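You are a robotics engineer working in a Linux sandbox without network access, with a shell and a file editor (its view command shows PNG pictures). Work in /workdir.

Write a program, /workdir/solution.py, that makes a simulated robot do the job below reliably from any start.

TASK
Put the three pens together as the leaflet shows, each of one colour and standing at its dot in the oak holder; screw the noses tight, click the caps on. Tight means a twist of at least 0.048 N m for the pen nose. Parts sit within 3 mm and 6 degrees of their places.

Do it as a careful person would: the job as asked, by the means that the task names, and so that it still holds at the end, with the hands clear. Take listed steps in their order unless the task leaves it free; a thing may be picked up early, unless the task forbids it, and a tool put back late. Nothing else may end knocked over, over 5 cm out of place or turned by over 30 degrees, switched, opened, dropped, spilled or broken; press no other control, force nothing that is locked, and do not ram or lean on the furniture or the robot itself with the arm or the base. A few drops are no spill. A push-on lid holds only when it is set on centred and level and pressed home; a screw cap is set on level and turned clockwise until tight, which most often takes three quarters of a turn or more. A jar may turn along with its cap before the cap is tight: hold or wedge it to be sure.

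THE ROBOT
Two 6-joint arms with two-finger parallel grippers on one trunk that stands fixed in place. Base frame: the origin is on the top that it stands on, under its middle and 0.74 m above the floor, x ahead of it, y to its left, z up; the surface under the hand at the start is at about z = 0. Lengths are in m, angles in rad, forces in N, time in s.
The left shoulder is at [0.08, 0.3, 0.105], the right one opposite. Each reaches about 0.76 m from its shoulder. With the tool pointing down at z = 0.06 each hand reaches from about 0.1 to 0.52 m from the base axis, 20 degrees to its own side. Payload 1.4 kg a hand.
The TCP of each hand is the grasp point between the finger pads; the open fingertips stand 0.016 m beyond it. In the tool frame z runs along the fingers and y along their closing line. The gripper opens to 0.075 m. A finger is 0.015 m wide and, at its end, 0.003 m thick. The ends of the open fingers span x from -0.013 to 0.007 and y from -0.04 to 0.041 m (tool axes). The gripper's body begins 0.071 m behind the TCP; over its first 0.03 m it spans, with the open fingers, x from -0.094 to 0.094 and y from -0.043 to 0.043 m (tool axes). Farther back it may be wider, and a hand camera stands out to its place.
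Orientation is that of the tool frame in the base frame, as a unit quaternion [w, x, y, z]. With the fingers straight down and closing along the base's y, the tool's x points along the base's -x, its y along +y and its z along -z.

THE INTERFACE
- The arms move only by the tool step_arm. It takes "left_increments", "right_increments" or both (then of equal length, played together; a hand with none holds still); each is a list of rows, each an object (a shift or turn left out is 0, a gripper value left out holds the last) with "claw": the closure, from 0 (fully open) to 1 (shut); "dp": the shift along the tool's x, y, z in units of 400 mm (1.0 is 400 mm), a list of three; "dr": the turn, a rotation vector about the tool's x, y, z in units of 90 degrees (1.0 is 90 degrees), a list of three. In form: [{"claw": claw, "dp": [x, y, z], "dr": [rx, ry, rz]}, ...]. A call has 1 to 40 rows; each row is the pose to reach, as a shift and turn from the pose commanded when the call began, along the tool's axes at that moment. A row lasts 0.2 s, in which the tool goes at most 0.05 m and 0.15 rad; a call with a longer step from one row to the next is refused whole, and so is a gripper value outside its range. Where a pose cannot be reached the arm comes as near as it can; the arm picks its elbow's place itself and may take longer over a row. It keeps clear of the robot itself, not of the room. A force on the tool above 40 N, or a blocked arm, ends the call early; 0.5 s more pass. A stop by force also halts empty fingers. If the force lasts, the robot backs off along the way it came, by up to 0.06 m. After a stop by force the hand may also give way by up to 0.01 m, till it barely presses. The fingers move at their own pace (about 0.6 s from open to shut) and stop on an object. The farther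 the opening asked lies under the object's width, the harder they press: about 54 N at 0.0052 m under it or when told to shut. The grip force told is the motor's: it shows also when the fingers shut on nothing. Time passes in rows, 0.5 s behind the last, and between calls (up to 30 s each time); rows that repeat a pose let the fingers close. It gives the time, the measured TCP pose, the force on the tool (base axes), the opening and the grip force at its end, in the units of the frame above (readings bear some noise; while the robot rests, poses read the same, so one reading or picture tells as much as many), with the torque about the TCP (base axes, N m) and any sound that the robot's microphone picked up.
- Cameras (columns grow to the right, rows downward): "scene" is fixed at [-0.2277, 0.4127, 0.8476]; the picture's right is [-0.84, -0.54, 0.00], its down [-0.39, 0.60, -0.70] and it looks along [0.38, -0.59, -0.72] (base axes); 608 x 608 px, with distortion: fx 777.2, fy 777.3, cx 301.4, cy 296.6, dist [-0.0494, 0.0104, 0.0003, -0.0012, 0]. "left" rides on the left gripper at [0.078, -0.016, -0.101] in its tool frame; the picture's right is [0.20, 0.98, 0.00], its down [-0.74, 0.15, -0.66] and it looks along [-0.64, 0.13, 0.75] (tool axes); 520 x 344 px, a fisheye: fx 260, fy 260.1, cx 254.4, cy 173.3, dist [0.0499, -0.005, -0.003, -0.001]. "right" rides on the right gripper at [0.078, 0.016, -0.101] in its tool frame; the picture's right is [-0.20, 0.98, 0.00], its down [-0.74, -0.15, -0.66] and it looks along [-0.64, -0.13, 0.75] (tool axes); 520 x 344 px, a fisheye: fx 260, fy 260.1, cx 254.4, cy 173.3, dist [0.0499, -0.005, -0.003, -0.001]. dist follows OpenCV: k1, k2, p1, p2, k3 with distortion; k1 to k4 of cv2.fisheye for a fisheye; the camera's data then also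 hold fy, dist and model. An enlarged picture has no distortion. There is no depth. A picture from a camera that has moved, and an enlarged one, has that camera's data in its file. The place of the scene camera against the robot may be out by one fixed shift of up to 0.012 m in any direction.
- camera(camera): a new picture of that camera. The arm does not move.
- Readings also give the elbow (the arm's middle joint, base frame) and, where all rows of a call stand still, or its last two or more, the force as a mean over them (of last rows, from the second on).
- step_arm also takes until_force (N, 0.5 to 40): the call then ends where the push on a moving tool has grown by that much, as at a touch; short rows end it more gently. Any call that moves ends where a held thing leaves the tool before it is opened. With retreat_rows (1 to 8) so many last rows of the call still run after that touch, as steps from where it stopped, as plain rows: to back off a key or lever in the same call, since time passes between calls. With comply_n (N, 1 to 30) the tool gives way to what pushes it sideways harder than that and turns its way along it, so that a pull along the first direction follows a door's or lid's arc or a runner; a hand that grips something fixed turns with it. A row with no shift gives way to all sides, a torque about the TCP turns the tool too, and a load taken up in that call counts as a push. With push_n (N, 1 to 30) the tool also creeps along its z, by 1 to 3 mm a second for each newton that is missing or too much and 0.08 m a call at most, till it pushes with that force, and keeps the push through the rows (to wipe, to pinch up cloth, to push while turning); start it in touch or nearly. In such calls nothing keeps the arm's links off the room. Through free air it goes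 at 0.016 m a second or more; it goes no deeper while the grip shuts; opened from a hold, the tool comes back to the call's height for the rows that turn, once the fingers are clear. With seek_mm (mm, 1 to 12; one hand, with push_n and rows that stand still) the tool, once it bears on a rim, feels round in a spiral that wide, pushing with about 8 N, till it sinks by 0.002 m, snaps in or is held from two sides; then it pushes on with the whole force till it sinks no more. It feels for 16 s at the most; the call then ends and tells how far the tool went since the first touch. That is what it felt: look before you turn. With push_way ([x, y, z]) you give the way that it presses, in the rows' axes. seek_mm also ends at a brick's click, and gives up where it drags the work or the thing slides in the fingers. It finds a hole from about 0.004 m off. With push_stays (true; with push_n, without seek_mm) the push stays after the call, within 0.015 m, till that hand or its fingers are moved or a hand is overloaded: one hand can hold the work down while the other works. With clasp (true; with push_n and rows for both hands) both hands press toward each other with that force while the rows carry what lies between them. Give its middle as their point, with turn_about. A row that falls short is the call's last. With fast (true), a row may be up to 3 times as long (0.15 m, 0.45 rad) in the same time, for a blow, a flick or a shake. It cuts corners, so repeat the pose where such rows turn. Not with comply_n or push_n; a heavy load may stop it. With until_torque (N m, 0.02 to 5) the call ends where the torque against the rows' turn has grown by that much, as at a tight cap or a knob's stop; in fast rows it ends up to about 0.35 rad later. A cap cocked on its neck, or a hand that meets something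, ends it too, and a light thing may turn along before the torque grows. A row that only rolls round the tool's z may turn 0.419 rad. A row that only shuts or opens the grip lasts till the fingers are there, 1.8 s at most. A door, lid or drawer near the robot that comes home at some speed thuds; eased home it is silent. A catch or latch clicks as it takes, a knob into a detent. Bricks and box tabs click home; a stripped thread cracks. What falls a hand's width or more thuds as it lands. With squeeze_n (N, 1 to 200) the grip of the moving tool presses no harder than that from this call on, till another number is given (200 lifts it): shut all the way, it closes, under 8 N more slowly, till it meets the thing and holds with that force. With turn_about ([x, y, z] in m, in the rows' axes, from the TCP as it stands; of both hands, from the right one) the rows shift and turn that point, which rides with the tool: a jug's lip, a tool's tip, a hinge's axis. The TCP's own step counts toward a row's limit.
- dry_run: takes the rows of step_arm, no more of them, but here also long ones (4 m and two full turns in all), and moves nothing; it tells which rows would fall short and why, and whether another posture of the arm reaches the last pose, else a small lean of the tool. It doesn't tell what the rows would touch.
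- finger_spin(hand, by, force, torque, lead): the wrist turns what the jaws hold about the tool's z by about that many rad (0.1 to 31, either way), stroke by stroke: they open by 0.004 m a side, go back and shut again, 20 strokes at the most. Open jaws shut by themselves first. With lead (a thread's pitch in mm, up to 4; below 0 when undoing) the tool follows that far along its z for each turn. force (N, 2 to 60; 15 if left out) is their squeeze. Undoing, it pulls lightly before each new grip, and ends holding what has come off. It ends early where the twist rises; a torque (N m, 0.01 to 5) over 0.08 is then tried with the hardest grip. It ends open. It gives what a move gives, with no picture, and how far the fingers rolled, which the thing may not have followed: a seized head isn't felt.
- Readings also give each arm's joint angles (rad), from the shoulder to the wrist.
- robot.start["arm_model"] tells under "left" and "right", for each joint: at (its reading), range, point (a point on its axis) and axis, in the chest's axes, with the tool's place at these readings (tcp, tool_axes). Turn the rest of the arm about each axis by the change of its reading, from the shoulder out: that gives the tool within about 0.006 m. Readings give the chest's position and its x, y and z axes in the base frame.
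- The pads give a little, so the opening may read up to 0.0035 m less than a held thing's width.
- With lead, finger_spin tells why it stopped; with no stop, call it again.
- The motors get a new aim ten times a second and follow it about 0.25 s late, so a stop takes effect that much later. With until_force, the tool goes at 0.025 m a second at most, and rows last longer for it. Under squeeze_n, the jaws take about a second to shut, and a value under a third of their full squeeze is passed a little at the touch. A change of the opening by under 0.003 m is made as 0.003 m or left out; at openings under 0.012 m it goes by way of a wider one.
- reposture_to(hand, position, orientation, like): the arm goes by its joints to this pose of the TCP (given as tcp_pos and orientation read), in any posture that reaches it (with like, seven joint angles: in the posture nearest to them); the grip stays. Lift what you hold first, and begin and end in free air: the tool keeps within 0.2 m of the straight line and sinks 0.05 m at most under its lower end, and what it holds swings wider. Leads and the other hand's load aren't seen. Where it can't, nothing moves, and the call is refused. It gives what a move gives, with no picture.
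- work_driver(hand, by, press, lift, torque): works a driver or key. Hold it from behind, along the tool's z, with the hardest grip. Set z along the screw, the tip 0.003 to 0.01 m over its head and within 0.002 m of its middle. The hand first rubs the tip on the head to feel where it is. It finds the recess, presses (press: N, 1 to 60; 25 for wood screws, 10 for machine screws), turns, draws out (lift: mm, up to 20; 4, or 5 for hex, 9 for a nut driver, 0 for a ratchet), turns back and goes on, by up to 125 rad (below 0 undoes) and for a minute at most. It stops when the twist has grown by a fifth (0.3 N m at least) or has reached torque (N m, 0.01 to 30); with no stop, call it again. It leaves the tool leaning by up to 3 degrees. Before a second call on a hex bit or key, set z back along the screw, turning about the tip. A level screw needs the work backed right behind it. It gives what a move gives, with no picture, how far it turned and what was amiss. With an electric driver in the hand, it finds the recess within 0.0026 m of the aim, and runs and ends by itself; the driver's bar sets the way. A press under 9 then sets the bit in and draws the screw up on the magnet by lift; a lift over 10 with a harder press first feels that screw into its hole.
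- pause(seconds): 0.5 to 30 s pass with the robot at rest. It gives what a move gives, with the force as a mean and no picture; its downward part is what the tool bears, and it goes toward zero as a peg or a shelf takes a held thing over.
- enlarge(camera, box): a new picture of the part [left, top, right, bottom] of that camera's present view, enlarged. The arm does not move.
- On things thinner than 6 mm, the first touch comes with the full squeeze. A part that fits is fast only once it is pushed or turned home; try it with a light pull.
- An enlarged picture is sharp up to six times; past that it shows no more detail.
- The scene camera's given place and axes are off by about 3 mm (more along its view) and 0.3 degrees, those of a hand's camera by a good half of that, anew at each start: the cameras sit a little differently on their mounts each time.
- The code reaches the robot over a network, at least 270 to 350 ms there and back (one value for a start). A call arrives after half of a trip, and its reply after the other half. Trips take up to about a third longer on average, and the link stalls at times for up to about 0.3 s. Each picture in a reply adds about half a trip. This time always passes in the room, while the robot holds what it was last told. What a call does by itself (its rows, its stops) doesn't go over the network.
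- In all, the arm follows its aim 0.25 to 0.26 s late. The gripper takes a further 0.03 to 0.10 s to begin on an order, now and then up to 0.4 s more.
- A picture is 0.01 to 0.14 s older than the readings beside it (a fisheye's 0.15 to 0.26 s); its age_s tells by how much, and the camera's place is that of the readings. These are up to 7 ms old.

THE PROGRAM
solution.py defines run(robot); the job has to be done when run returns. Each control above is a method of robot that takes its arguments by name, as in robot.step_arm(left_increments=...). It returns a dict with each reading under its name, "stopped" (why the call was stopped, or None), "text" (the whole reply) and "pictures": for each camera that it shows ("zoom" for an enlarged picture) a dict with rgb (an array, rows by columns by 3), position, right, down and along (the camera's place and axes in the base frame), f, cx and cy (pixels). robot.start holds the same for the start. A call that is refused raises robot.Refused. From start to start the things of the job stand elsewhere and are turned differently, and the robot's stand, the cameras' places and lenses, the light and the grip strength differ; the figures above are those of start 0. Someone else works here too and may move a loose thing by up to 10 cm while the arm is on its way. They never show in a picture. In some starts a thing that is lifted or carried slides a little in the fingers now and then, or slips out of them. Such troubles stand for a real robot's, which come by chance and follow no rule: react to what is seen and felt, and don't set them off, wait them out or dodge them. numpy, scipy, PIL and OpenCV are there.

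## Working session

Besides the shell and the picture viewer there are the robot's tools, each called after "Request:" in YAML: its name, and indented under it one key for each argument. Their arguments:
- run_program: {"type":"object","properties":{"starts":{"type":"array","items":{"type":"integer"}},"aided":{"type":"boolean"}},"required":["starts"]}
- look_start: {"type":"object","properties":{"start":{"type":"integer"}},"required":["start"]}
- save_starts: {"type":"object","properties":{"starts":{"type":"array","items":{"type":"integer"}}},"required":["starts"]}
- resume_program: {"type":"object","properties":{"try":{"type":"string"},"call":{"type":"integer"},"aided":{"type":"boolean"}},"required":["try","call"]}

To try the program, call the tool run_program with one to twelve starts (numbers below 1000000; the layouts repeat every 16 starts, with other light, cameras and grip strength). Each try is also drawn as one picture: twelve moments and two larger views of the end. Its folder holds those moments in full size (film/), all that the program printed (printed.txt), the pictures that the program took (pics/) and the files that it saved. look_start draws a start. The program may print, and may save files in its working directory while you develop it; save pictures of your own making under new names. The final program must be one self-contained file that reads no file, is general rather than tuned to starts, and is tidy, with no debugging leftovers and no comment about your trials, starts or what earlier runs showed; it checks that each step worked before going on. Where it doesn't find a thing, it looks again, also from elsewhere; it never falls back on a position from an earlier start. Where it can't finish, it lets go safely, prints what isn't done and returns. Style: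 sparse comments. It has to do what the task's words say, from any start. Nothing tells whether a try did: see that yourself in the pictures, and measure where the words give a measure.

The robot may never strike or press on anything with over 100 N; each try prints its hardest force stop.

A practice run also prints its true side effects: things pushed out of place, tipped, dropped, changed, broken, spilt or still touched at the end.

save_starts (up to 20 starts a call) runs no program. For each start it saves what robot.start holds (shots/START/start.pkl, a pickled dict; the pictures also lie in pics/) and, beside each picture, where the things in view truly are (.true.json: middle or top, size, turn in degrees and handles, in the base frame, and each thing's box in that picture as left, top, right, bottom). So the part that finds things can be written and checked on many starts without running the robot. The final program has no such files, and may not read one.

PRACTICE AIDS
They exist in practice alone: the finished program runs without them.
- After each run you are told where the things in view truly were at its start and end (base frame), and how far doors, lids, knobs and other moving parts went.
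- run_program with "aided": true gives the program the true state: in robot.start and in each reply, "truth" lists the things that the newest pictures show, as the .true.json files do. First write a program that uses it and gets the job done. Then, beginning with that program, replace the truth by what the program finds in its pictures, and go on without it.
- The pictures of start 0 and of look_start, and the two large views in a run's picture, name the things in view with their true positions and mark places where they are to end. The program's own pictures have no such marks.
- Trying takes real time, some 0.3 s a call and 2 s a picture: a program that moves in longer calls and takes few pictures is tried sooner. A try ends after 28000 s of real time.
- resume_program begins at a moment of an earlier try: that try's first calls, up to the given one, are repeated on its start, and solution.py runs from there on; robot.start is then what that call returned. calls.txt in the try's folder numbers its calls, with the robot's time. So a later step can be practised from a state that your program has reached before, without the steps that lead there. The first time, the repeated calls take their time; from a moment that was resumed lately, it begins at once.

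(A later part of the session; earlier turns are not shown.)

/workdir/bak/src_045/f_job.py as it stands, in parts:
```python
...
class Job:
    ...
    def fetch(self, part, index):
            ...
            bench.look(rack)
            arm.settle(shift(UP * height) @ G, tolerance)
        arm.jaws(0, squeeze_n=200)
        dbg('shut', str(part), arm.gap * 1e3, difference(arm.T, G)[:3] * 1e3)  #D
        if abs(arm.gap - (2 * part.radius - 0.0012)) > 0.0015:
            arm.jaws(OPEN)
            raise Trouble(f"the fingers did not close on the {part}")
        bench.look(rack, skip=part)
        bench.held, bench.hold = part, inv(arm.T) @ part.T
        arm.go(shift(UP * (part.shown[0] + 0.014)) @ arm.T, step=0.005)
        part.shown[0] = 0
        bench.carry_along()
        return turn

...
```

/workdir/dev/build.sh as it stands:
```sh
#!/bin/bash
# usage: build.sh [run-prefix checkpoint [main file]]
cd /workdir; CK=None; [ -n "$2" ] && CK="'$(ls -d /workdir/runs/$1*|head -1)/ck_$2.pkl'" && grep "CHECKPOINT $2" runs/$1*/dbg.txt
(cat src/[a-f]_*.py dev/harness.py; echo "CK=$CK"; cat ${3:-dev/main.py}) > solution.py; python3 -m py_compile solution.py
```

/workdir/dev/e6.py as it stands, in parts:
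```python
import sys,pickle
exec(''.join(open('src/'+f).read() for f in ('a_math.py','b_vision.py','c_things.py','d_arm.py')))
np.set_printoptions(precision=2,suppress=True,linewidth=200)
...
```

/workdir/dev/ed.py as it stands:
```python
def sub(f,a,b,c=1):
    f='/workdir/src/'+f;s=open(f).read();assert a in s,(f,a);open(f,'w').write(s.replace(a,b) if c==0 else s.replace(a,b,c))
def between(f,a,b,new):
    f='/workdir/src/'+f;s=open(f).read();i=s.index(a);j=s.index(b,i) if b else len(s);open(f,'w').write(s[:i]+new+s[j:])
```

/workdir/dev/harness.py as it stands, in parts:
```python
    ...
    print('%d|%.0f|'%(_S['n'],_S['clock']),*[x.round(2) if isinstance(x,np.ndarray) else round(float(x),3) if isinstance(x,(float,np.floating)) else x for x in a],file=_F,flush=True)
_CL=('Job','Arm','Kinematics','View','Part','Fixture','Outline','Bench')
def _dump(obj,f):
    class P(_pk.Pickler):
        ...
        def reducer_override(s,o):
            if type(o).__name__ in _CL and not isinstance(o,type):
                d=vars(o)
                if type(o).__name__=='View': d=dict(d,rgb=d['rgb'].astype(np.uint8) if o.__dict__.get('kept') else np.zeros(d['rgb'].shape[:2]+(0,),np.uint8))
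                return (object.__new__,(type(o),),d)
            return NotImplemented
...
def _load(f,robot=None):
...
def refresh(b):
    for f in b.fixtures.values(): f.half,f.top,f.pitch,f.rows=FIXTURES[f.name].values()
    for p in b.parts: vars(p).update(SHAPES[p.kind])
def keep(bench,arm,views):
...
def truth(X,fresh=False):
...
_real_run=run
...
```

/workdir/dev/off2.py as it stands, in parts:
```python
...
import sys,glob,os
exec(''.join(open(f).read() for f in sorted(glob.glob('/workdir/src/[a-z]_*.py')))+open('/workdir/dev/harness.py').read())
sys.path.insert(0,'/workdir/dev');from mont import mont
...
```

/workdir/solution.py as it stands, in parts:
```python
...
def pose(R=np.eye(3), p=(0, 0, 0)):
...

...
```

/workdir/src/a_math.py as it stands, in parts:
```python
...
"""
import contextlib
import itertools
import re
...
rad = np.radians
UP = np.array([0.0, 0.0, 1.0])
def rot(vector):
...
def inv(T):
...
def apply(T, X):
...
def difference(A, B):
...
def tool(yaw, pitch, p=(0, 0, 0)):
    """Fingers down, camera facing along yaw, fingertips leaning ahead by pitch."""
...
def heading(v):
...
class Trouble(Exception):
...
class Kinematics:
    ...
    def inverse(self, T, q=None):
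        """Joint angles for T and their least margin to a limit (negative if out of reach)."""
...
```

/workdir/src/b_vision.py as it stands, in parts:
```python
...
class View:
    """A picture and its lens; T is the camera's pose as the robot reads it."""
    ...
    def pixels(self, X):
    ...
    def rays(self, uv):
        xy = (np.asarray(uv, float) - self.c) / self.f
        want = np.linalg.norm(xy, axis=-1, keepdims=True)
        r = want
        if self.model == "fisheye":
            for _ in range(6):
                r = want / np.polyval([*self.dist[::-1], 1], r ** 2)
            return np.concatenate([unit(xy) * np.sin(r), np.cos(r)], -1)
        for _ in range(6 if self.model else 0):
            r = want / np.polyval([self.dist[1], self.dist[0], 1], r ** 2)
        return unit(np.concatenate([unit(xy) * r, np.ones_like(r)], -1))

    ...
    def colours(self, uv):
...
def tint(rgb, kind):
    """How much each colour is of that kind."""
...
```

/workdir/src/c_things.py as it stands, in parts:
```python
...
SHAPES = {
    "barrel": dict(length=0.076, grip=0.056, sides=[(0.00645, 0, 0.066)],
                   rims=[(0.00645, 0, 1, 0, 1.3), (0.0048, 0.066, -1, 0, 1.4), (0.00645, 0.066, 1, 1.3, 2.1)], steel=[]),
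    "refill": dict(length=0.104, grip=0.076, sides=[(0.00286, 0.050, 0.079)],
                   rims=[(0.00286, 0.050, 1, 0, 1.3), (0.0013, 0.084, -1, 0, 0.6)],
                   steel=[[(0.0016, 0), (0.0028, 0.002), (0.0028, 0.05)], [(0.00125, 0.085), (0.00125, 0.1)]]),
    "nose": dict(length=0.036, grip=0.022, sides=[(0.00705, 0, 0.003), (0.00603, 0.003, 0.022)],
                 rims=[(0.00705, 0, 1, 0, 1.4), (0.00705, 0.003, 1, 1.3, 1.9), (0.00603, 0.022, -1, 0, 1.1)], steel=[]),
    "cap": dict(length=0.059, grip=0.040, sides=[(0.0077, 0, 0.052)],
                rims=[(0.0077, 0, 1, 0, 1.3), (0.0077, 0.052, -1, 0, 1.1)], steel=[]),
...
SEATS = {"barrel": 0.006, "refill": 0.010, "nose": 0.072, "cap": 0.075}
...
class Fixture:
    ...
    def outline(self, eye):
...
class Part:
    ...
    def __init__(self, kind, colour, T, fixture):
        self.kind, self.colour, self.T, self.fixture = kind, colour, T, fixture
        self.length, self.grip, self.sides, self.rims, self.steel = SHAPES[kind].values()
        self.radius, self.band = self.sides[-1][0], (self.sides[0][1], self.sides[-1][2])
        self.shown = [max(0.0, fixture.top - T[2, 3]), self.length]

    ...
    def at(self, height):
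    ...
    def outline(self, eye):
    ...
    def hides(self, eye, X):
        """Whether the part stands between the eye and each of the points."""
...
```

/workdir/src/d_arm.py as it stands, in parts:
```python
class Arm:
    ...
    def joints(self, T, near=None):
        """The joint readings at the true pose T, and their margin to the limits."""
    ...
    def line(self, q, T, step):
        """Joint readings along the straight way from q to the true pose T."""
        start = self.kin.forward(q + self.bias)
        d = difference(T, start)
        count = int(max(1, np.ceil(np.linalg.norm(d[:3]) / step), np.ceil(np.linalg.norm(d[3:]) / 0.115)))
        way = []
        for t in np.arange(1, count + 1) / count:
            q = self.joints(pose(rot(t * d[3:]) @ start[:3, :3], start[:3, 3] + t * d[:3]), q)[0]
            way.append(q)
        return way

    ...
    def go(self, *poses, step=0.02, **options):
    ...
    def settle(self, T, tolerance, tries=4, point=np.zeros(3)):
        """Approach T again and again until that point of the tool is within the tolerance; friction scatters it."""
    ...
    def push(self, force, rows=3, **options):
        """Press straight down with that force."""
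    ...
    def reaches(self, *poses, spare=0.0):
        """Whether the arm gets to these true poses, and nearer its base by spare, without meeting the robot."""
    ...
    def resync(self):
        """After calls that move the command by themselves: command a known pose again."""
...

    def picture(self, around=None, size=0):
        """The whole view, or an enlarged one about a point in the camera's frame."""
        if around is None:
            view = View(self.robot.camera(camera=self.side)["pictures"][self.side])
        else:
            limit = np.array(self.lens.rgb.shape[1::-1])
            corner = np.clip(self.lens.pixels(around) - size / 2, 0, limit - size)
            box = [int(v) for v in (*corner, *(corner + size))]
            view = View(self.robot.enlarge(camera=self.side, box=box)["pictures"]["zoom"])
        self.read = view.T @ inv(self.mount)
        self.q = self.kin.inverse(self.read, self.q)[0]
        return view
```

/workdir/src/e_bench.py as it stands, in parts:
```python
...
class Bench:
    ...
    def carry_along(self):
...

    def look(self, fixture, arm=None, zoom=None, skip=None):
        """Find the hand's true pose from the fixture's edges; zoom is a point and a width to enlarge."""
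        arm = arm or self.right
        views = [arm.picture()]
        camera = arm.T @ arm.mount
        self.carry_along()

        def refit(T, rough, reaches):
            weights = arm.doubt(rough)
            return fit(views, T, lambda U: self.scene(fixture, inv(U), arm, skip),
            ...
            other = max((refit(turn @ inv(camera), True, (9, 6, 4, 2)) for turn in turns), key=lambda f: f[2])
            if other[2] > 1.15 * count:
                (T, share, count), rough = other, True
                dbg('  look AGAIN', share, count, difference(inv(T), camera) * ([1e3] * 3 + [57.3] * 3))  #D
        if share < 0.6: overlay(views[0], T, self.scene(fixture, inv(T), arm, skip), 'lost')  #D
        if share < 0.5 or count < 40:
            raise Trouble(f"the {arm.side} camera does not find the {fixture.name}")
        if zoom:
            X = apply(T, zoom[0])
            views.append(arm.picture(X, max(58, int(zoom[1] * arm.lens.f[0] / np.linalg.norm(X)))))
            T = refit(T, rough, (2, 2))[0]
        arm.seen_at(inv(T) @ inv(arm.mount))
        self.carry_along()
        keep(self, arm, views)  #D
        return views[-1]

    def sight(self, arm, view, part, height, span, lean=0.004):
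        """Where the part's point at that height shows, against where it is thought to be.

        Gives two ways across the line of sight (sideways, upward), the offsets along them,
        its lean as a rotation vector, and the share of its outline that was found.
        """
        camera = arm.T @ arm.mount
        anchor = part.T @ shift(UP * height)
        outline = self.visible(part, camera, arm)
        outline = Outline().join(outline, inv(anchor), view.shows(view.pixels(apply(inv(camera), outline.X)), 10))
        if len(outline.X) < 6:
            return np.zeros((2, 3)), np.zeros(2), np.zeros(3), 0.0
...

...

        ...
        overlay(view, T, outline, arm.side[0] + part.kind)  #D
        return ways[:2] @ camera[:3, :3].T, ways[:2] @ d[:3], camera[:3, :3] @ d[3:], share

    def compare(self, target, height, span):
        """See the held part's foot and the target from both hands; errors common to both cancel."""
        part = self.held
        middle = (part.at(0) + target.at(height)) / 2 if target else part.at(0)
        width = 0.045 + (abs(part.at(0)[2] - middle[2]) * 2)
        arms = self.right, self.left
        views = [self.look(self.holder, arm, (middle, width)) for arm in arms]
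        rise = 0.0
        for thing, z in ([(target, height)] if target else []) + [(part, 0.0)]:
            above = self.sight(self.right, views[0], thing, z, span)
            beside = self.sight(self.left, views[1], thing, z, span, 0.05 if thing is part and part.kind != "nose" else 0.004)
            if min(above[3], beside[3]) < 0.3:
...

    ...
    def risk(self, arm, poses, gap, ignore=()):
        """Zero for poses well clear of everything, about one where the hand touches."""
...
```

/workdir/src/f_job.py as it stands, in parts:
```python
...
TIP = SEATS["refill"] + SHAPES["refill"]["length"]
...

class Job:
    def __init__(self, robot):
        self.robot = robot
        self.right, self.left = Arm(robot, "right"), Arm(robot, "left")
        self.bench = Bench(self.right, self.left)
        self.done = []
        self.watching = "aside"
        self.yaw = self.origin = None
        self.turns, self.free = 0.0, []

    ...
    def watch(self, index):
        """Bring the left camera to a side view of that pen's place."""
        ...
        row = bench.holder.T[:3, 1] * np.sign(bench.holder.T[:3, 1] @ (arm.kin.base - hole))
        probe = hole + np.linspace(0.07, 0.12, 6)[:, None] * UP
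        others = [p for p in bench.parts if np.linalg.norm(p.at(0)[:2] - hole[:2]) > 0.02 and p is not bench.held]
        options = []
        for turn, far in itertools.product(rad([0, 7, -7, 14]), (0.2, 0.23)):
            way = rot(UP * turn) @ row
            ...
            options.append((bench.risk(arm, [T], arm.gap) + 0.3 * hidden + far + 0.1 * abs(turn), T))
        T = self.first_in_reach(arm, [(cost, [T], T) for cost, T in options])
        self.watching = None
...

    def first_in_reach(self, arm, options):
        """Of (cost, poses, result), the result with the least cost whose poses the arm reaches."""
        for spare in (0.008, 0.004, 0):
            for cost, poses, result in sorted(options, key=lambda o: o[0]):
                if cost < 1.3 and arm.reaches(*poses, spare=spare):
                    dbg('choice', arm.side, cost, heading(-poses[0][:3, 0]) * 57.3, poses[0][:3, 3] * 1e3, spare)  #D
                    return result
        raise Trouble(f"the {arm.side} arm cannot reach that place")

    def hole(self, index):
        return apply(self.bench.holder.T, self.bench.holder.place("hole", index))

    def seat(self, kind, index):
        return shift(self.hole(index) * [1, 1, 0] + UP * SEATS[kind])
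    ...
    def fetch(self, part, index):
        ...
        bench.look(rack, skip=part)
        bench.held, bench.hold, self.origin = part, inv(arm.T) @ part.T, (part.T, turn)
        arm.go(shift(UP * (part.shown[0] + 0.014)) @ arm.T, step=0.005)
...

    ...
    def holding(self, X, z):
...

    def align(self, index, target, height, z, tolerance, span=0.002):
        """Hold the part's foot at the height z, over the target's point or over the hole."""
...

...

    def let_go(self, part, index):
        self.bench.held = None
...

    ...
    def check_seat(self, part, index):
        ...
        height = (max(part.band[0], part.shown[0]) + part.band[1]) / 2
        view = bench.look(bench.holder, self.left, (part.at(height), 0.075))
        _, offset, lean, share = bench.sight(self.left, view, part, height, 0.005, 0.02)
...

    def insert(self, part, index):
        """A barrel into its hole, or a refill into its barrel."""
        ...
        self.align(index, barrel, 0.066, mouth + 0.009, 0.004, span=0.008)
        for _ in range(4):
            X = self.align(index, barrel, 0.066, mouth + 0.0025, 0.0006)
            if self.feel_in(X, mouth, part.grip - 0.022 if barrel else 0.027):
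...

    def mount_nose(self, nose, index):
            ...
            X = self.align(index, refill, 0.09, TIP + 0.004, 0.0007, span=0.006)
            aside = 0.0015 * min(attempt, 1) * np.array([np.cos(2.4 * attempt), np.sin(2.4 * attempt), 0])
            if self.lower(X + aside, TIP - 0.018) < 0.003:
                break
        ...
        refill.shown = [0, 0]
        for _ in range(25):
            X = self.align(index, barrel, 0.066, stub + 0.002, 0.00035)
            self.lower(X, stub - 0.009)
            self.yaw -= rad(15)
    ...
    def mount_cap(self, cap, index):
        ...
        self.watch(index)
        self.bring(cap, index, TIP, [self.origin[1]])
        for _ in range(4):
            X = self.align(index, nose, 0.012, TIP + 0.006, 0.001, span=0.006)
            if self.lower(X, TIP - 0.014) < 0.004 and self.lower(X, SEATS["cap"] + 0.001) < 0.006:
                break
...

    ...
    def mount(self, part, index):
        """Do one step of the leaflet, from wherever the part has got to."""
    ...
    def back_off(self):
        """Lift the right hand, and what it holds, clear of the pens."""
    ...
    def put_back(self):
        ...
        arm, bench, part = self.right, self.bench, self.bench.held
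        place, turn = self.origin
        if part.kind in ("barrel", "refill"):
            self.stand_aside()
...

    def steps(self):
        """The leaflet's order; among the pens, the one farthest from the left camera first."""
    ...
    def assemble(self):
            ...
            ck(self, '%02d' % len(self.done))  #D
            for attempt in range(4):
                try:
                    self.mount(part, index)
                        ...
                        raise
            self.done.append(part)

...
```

```bash
cd /workdir; cp -r src bak/src_048; cat > /tmp/e.py <<'E'
import sys; sys.path.insert(0,'/workdir/dev')
from ed import *
between('d_arm.py','    def picture(self',None,'''    def picture(self, around=None):
        """The whole view, or an enlarged one of what lies around some points in the camera's frame."""
        if around is None:
            view = View(self.robot.camera(camera=self.side)["pictures"][self.side])
        else:
            uv, limit = self.lens.pixels(around), np.array(self.lens.rgb.shape[1::-1])
            margin = 0.045 * self.lens.f[0] / np.linalg.norm(around.mean(0))
            size = int(np.clip(np.ptp(uv, axis=0).max() + margin, limit.min() / 6 + 1, limit.min()))
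            corner = np.clip((uv.min(0) + uv.max(0) - size) / 2, 0, limit - size)
            box = [int(v) for v in (*corner, *(corner + size))]
            view = View(self.robot.enlarge(camera=self.side, box=box)["pictures"]["zoom"])
        self.read = view.T @ inv(self.mount)
        self.q = self.kin.inverse(self.read, self.q)[0]
        return view
''')
sub('e_bench.py','''def look(self, fixture, arm=None, zoom=None, skip=None):
        """Find the hand's true pose from the fixture's edges; zoom is a point and a width to enlarge."""''','''def look(self, fixture, arm=None, zoom=(), skip=None):
        """Find the hand's true pose from the fixture's edges; zoom holds points to enlarge."""''')
sub('e_bench.py','''            X = apply(T, zoom[0])
            views.append(arm.picture(X, max(58, int(zoom[1] * arm.lens.f[0] / np.linalg.norm(X)))))
''','''            views.append(arm.picture(apply(T, zoom)))
''')
sub('e_bench.py','''        d = difference(T, start)
        dbg('    sight', arm.side, str(part), share, count, ways[:2] @ d[:3] * 1e3, 'lean', turns[1] @ d[3:] * 57.3)  #D
''','''        d = difference(T, start)
        sides = (outline.kind == part.colour) & (outline.along[:, 2] > 0.95)
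        inside = view.pixels(apply(T, (outline.X - 0.0012 * outline.out)[sides]))
        coloured = np.mean(tint(view.colours(inside[None]), part.colour) > 0.06) if sides.any() else 1
        dbg('    sight', arm.side, str(part), share, count, ways[:2] @ d[:3] * 1e3, 'lean', turns[1] @ d[3:] * 57.3, 'col', coloured, sides.sum())  #D
''')
sub('e_bench.py','camera[:3, :3] @ d[3:], share\n','camera[:3, :3] @ d[3:], share * (coloured > 0.5)\n')
sub('e_bench.py','''        middle = (part.at(0) + target.at(height)) / 2 if target else part.at(0)
        width = 0.045 + (abs(part.at(0)[2] - middle[2]) * 2)
        arms = self.right, self.left
        views = [self.look(self.holder, arm, (middle, width)) for arm in arms]
''','''        zoom = [target.at(height) if target else part.at(0), part.at(max(0, part.band[0] - 0.008))]
        views = [self.look(self.holder, arm, zoom) for arm in (self.right, self.left)]
''')
sub('e_bench.py','''span, 0.05 if thing is part and part.kind != "nose" else 0.004)''','''span, part.sway if thing is part else 0.004)''')
sub('c_things.py','grip=0.056,','grip=0.056, sway=0.05,')
sub('c_things.py','grip=0.076,','grip=0.076, sway=0.05,')
sub('c_things.py','grip=0.022,','grip=0.022, sway=0.004,')
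sub('c_things.py','grip=0.040,','grip=0.040, sway=0.008,')
sub('c_things.py','self.length, self.grip, self.sides,','self.length, self.grip, self.sway, self.sides,')
sub('f_job.py','(part.at(height), 0.075))','[part.at(height - 0.015), part.at(height + 0.015)])')
sub('f_job.py','''        probe = hole + np.linspace(0.07, 0.12, 6)[:, None] * UP
''','''        probe = hole + [np.cross(row, UP) * aside + UP * z for aside in (-0.004, 0, 0.004) for z in np.linspace(0.07, 0.13, 7)]
''')
between('f_job.py','        for turn, far in itertools.product(rad([0, 7','        T = self.first_in_reach(arm, [(cost, [T], T)','''        for turn, far in itertools.product(rad([0, 4, -4, 8, -8, 12, 16]), (0.2, 0.23)):
            way = rot(UP * turn) @ row
            T = tool(heading(-way), rad(40), hole + way * far + UP * 0.145)
            eye = (T @ arm.mount)[:3, 3]
            hidden, in_line = (np.any([p.hides(eye, eye + k * (probe - eye)) for p in others], 0).mean() for k in (1, 2))
            options.append((bench.risk(arm, [T], arm.gap) + 0.3 * hidden + 0.1 * in_line + far + 0.1 * abs(turn), T))
            if far == 0.2: dbg('   view', turn * 57.3, hidden, in_line, options[-1][0])  #D
''')
E
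python3 /tmp/e.py; sed -i 's/_S\[.job.\].left.picture(np.array(\[0,0,1.\]),58)/_S["job"].left.picture(np.array([[0,0,1.]]))/' dev/harness.py; sed -i 's/for p in b.parts: vars(p).update(SHAPES\[p.kind\])/for p in b.parts: vars(p).update(SHAPES[p.kind])/' dev/harness.py
cat > /tmp/t.py <<'E'
exec(open('/workdir/dev/off2.py').read())
class R: 
    Refused=Exception
for ckn,index in (('00',0),('01',1),('03',0),('04',1),('05',2),('06',0),('07',1),('08',2),('09',0),('10',1),('11',2)):
    job,_=_load(open('/workdir/runs/048_start22/ck_%s.pkl'%ckn,'rb'))
    refresh(job.bench)
    part,index=job.steps()[int(ckn)]
    out=[]
    def dbg(*a): out.append('%d:%.2f/%.2f=%.2f'%(round(a[1]),*a[2:]))
    job.watching=None
    job.bench.held=part
    job.right.q=job.right.joints(tool(job.bench.holder.T[2,2]*0+heading(job.bench.holder.T[:3,0]),0.2,job.hole(index)+UP*0.13))[0]
    job.first_in_reach=lambda a,o:1/0
    try: job.watch(index)
    except ZeroDivisionError: pass
    print(part,*out)
E
python3 /tmp/t.py
```

```text
green barrel 0:0.00/0.00=0.20 4:0.00/0.67=0.27 -4:0.00/0.00=0.21 8:0.00/0.57=0.27 -8:0.00/0.00=0.21 12:0.00/0.38=0.26 16:0.00/0.00=0.23
red barrel 0:0.00/0.43=0.24 4:0.00/0.67=0.28 -4:0.00/0.43=0.25 8:0.00/0.19=0.23 -8:0.00/0.38=0.25 12:0.00/0.00=0.22 16:0.00/0.00=0.23
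green refill 0:0.00/0.00=0.20 4:0.00/0.67=0.27 -4:0.00/0.00=0.21 8:0.00/0.57=0.27 -8:0.00/0.00=0.21 12:0.00/0.38=0.26 16:0.00/0.00=0.23
red refill 0:0.00/0.71=0.27 4:0.00/0.67=0.28 -4:0.00/0.71=0.28 8:0.00/0.19=0.23 -8:0.00/0.52=0.27 12:0.00/0.00=0.22 16:0.00/0.00=0.23
blue refill 0:0.00/0.81=0.28 4:0.00/0.43=0.25 -4:0.00/0.81=0.29 8:0.00/0.00=0.21 -8:0.00/0.52=0.27 12:0.00/0.00=0.22 16:0.00/0.00=0.23
green nose 0:0.33/0.33=0.33 4:0.00/0.67=0.27 -4:0.38/0.38=0.36 8:0.00/0.57=0.27 -8:0.14/0.14=0.27 12:0.00/0.38=0.26 16:0.00/0.00=0.23
red nose 0:0.33/0.81=0.38 4:0.00/0.67=0.27 -4:0.38/0.81=0.40 8:0.00/0.19=0.23 -8:0.14/0.71=0.33 12:0.00/0.00=0.22 16:0.00/0.00=0.23
blue nose 0:0.00/0.81=0.28 4:0.00/0.43=0.25 -4:0.00/0.90=0.30 8:0.00/0.00=0.21 -8:0.00/0.52=0.27 12:0.00/0.00=0.22 16:0.00/0.00=0.23
green cap 0:0.48/0.48=0.39 4:0.14/0.38=0.29 -4:0.52/0.52=0.42 8:0.00/0.57=0.27 -8:0.29/0.29=0.33 12:0.00/0.38=0.26 16:0.00/0.00=0.23
red cap 0:0.48/1.00=0.44 4:0.14/0.86=0.34 -4:0.52/1.00=0.46 8:0.00/0.19=0.23 -8:0.29/0.81=0.38 12:0.00/0.00=0.22 16:0.00/0.00=0.23
blue cap 0:0.00/0.86=0.29 4:0.00/0.52=0.26 -4:0.00/1.00=0.31 8:0.00/0.19=0.23 -8:0.00/0.67=0.28 12:0.00/0.00=0.22 16:0.00/0.00=0.23
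```

```bash
cd /workdir; cat > /tmp/e.py <<'E'
import sys; sys.path.insert(0,'/workdir/dev')
from ed import *
sub('f_job.py',"            if far == 0.2: dbg('   view', turn * 57.3, hidden, in_line, options[-1][0])  #D\n","")
sub('f_job.py',"rad([0, 4, -4, 8, -8, 12, 16])","rad([0, -8, 8, 12, 16])")
sub('f_job.py',"        self.done = []\n","        self.done, self.retries = [], 0\n")
between('f_job.py','    def first_in_reach','    def hole(self','''    def first_in_reach(self, arm, options):
        """Of (cost, poses, result), the cheapest result whose poses the arm reaches; on a retry, another nearly as good."""
        options = sorted(options, key=lambda o: o[0])
        for spare in (0.008, 0.004, 0):
            reached = (o for o in options if o[0] < 1.3 and arm.reaches(*o[1], spare=spare))
            best = list(itertools.islice(reached, 1 + self.retries))
            if best:
                cost, poses, result = [o for o in best if o[0] < best[0][0] + 0.15][-1]
                dbg('choice', arm.side, cost, heading(-poses[0][:3, 0]) * 57.3, poses[0][:3, 3] * 1e3, spare)  #D
                return result
        raise Trouble(f"the {arm.side} arm cannot reach that place")

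''')
sub('f_job.py',"bench.held, bench.hold, self.origin = part, inv(arm.T) @ part.T, (part.T, turn)","""bench.held, bench.hold = part, inv(arm.T) @ part.T
        self.taken = Pickup(part.T, turn, bench.hold)""")
sub('f_job.py',"self.yaw = self.origin = None","self.yaw = self.taken = None")
sub('f_job.py',"[self.origin[1]]","[self.taken.turn]")
sub('f_job.py',"place, turn = self.origin\n","place, turn, _ = self.taken\n")
sub('f_job.py',"\n\nclass Job:","""
# Where a part stood, how far the hand was turned against its rack, and how it lay in the hand.
Pickup = collections.namedtuple("Pickup", "place turn hold")


def scatter(attempt, radius):
    \"\"\"Sideways offsets that try the middle first and then all round it.\"\"\"
    return radius * min(attempt, 1) * rot(UP * 2.4 * attempt)[:, 0]


class Job:""")
sub('a_math.py',"import contextlib\n","import collections\nimport contextlib\n")
between('f_job.py','    def align(self','    def let_go','''    def align(self, index, target, height, z, tolerance, span=0.002, aside=0):
        """Hold the part's foot at the height z, over the target's point or over the hole."""
        bench, part = self.bench, self.bench.held
        X = (target.at(height) if target else self.hole(index)) + aside
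        slack = 1 + self.retries
        for attempt in range(6):
            self.right.settle(self.holding(X, z), tolerance, 12, bench.hold[:3, 3])
            bench.compare(target, height, span * slack, min(0.15, part.sway * slack ** 2))
            span, slack = 0.002, 1
            X = (target.at(height) if target else self.hole(index)) + aside
            miss = part.at(0) - [X[0], X[1], z]
            dbg('align', str(part), attempt, (miss + aside) * 1e3, 'tilt', part.T[:2, 2] * 57.3)  #D
            truth(X)  #D
            if (np.hypot(*miss[:2]) < tolerance * (1.3 + attempt / 6) and abs(miss[2]) < max(tolerance, 0.002)
                    and part.T[2, 2] > np.cos(rad(1.5))):
                break
        if np.linalg.norm(miss) > tolerance + 0.003:
            raise Trouble(f"the {part} does not come to rest over its place")
        return X

    def lower(self, X, z):
        """Lower the part's foot toward the height z. Gives by how much it stays above."""
        self.right.go(self.holding(X, z), step=0.002, learn=False)
        self.bench.carry_along()
        dbg('lower', z, (self.bench.held.at(0) - [X[0], X[1], z]) * 1e3, 'F', self.right.force)  #D
        return self.bench.held.at(0)[2] - z

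    def feel_in(self, X, mouth, depth):
        """Let the part feel its way into the opening under it. Tells whether it went that deep."""
        arm, bench = self.right, self.bench
        if self.lower(X, mouth - 0.006) > 0.003:
            arm.push(10, seek_mm=3)
            arm.resync()
            bench.look(bench.holder)
            dbg('seek', (bench.held.at(0) - X) * 1e3, bench.held.at(0)[2])  #D
            if bench.held.at(0)[2] > mouth - 0.004:
                return False
        return all(bench.held.at(0)[2] < z or self.lower(X, z) < 0.006 for z in (mouth - 0.018, mouth - depth))

''')
sub('e_bench.py','def compare(self, target, height, span):','def compare(self, target, height, span, sway):')
sub('e_bench.py','part.sway if thing is part','sway if thing is part')
sub('f_job.py','''            aside = 0.0015 * min(attempt, 1) * np.array([np.cos(2.4 * attempt), np.sin(2.4 * attempt), 0])
            if self.lower(X + aside, TIP - 0.018) < 0.003:''','''            if self.lower(X + scatter(attempt, 0.0015), TIP - 0.018) < 0.003:''')
sub('f_job.py','''        for _ in range(25):
            X = self.align(index, barrel, 0.066, stub + 0.002, 0.00035)
''','''        for attempt in range(25):
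            X = self.align(index, barrel, 0.066, stub + 0.002, 0.00035, aside=scatter(attempt * (attempt > 1), 0.00045))
''')
sub('f_job.py','''self.lower(X, SEATS["cap"] + 0.001) < 0.006:''','''self.lower(X, SEATS["cap"] + 0.001) < 0.003:''')
sub('f_job.py','''        for _ in range(4):
            X = self.align(index, nose, 0.012''','''        for _ in range(6):
            X = self.align(index, nose, 0.012''')
between('f_job.py','            for attempt in range(4):\n                try:','            self.done.append','''            for self.retries in range(4):
                try:
                    self.mount(part, index)
                    break
                except (Trouble, self.robot.Refused) as trouble:
                    print(f"Trouble with the {part}: {trouble}")
                    dbg('TROUBLE', trouble)  #D
                    self.back_off()
                    if self.retries == 3 or part.fixture is None:
                        raise
                    self.bench.hold = self.taken.hold if self.bench.held else self.bench.hold
                    self.watching = None
''')
E
python3 /tmp/e.py; cat dev/main.py; grep -n "retries\|taken" src/f_job.py
```

```text
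def devrun(robot):
    if not CK: return _real_run(robot)
    job=restore(CK,robot);_S['job']=job
    job.finish()
30:        self.done, self.retries = [], 0
32:        self.yaw = self.taken = None
123:            best = list(itertools.islice(reached, 1 + self.retries))
166:        self.taken = Pickup(part.T, turn, bench.hold)
193:        slack = 1 + self.retries
372:        self.bring(cap, index, TIP, [self.taken.turn])
433:        """Set the held part down where it was taken from."""
435:        place, turn, _ = self.taken
455:            for self.retries in range(4):
463:                    if self.retries == 3 or part.fixture is None:
465:                    self.bench.hold = self.taken.hold if self.bench.held else self.bench.hold
486:            print(f"The hands could not be taken further away: {trouble}")
```

```bash
cd /workdir; python3 - <<'E'
s=open('dev/harness.py').read()
s=s.replace("_CL=('Job',","_CL=('Pickup','Job',")
s=s.replace("            if type(o).__name__ in _CL and not isinstance(o,type):\n","            if type(o).__name__=='Pickup': return (Pickup,tuple(o))\n            if type(o).__name__ in _CL and not isinstance(o,type):\n")
s=s.replace("    refresh(job.bench)\n    return job","    refresh(job.bench);job.retries=0\n    return job")
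open('dev/harness.py','w').write(s)
E
cat > dev/main_slide.py <<'E'
KEEP=OVERLAYS=True
def devrun(robot):
    rng=np.random.default_rng(int(abs(robot.start['right_tcp_pos'][1])*1e5))
    fetch=Job.fetch
    def f(self,part,index):
        fetch(self,part,index)
        if rng.random()<0.5:
            d=rng.uniform(-1,1,3)*[0.003,0.005,rad(5)]
            self.bench.hold=pose(rot([0,d[2],0]),[d[0],0,d[1]])@self.bench.hold
            self.taken=self.taken._replace(hold=self.bench.hold)
            dbg('PERTURB',str(part),d*[1e3,1e3,57.3])
    Job.fetch=f
    _real_run(robot)
E
dev/build.sh "" "" dev/main_slide.py; tail -22 solution.py | head -8
```

```text
    rob=_Rob(robot);t=_time.time()
    try: devrun(rob)
    except Exception as e:
        dbg('EXC',_tb.format_exc(limit=-5));print('EXC',repr(e))
    finally:
        dbg('real time',_time.time()-t,'cpu',_time.process_time())
        _pk.dump(_LOG,open('log.pkl','wb'))
KEEP=OVERLAYS=True
```

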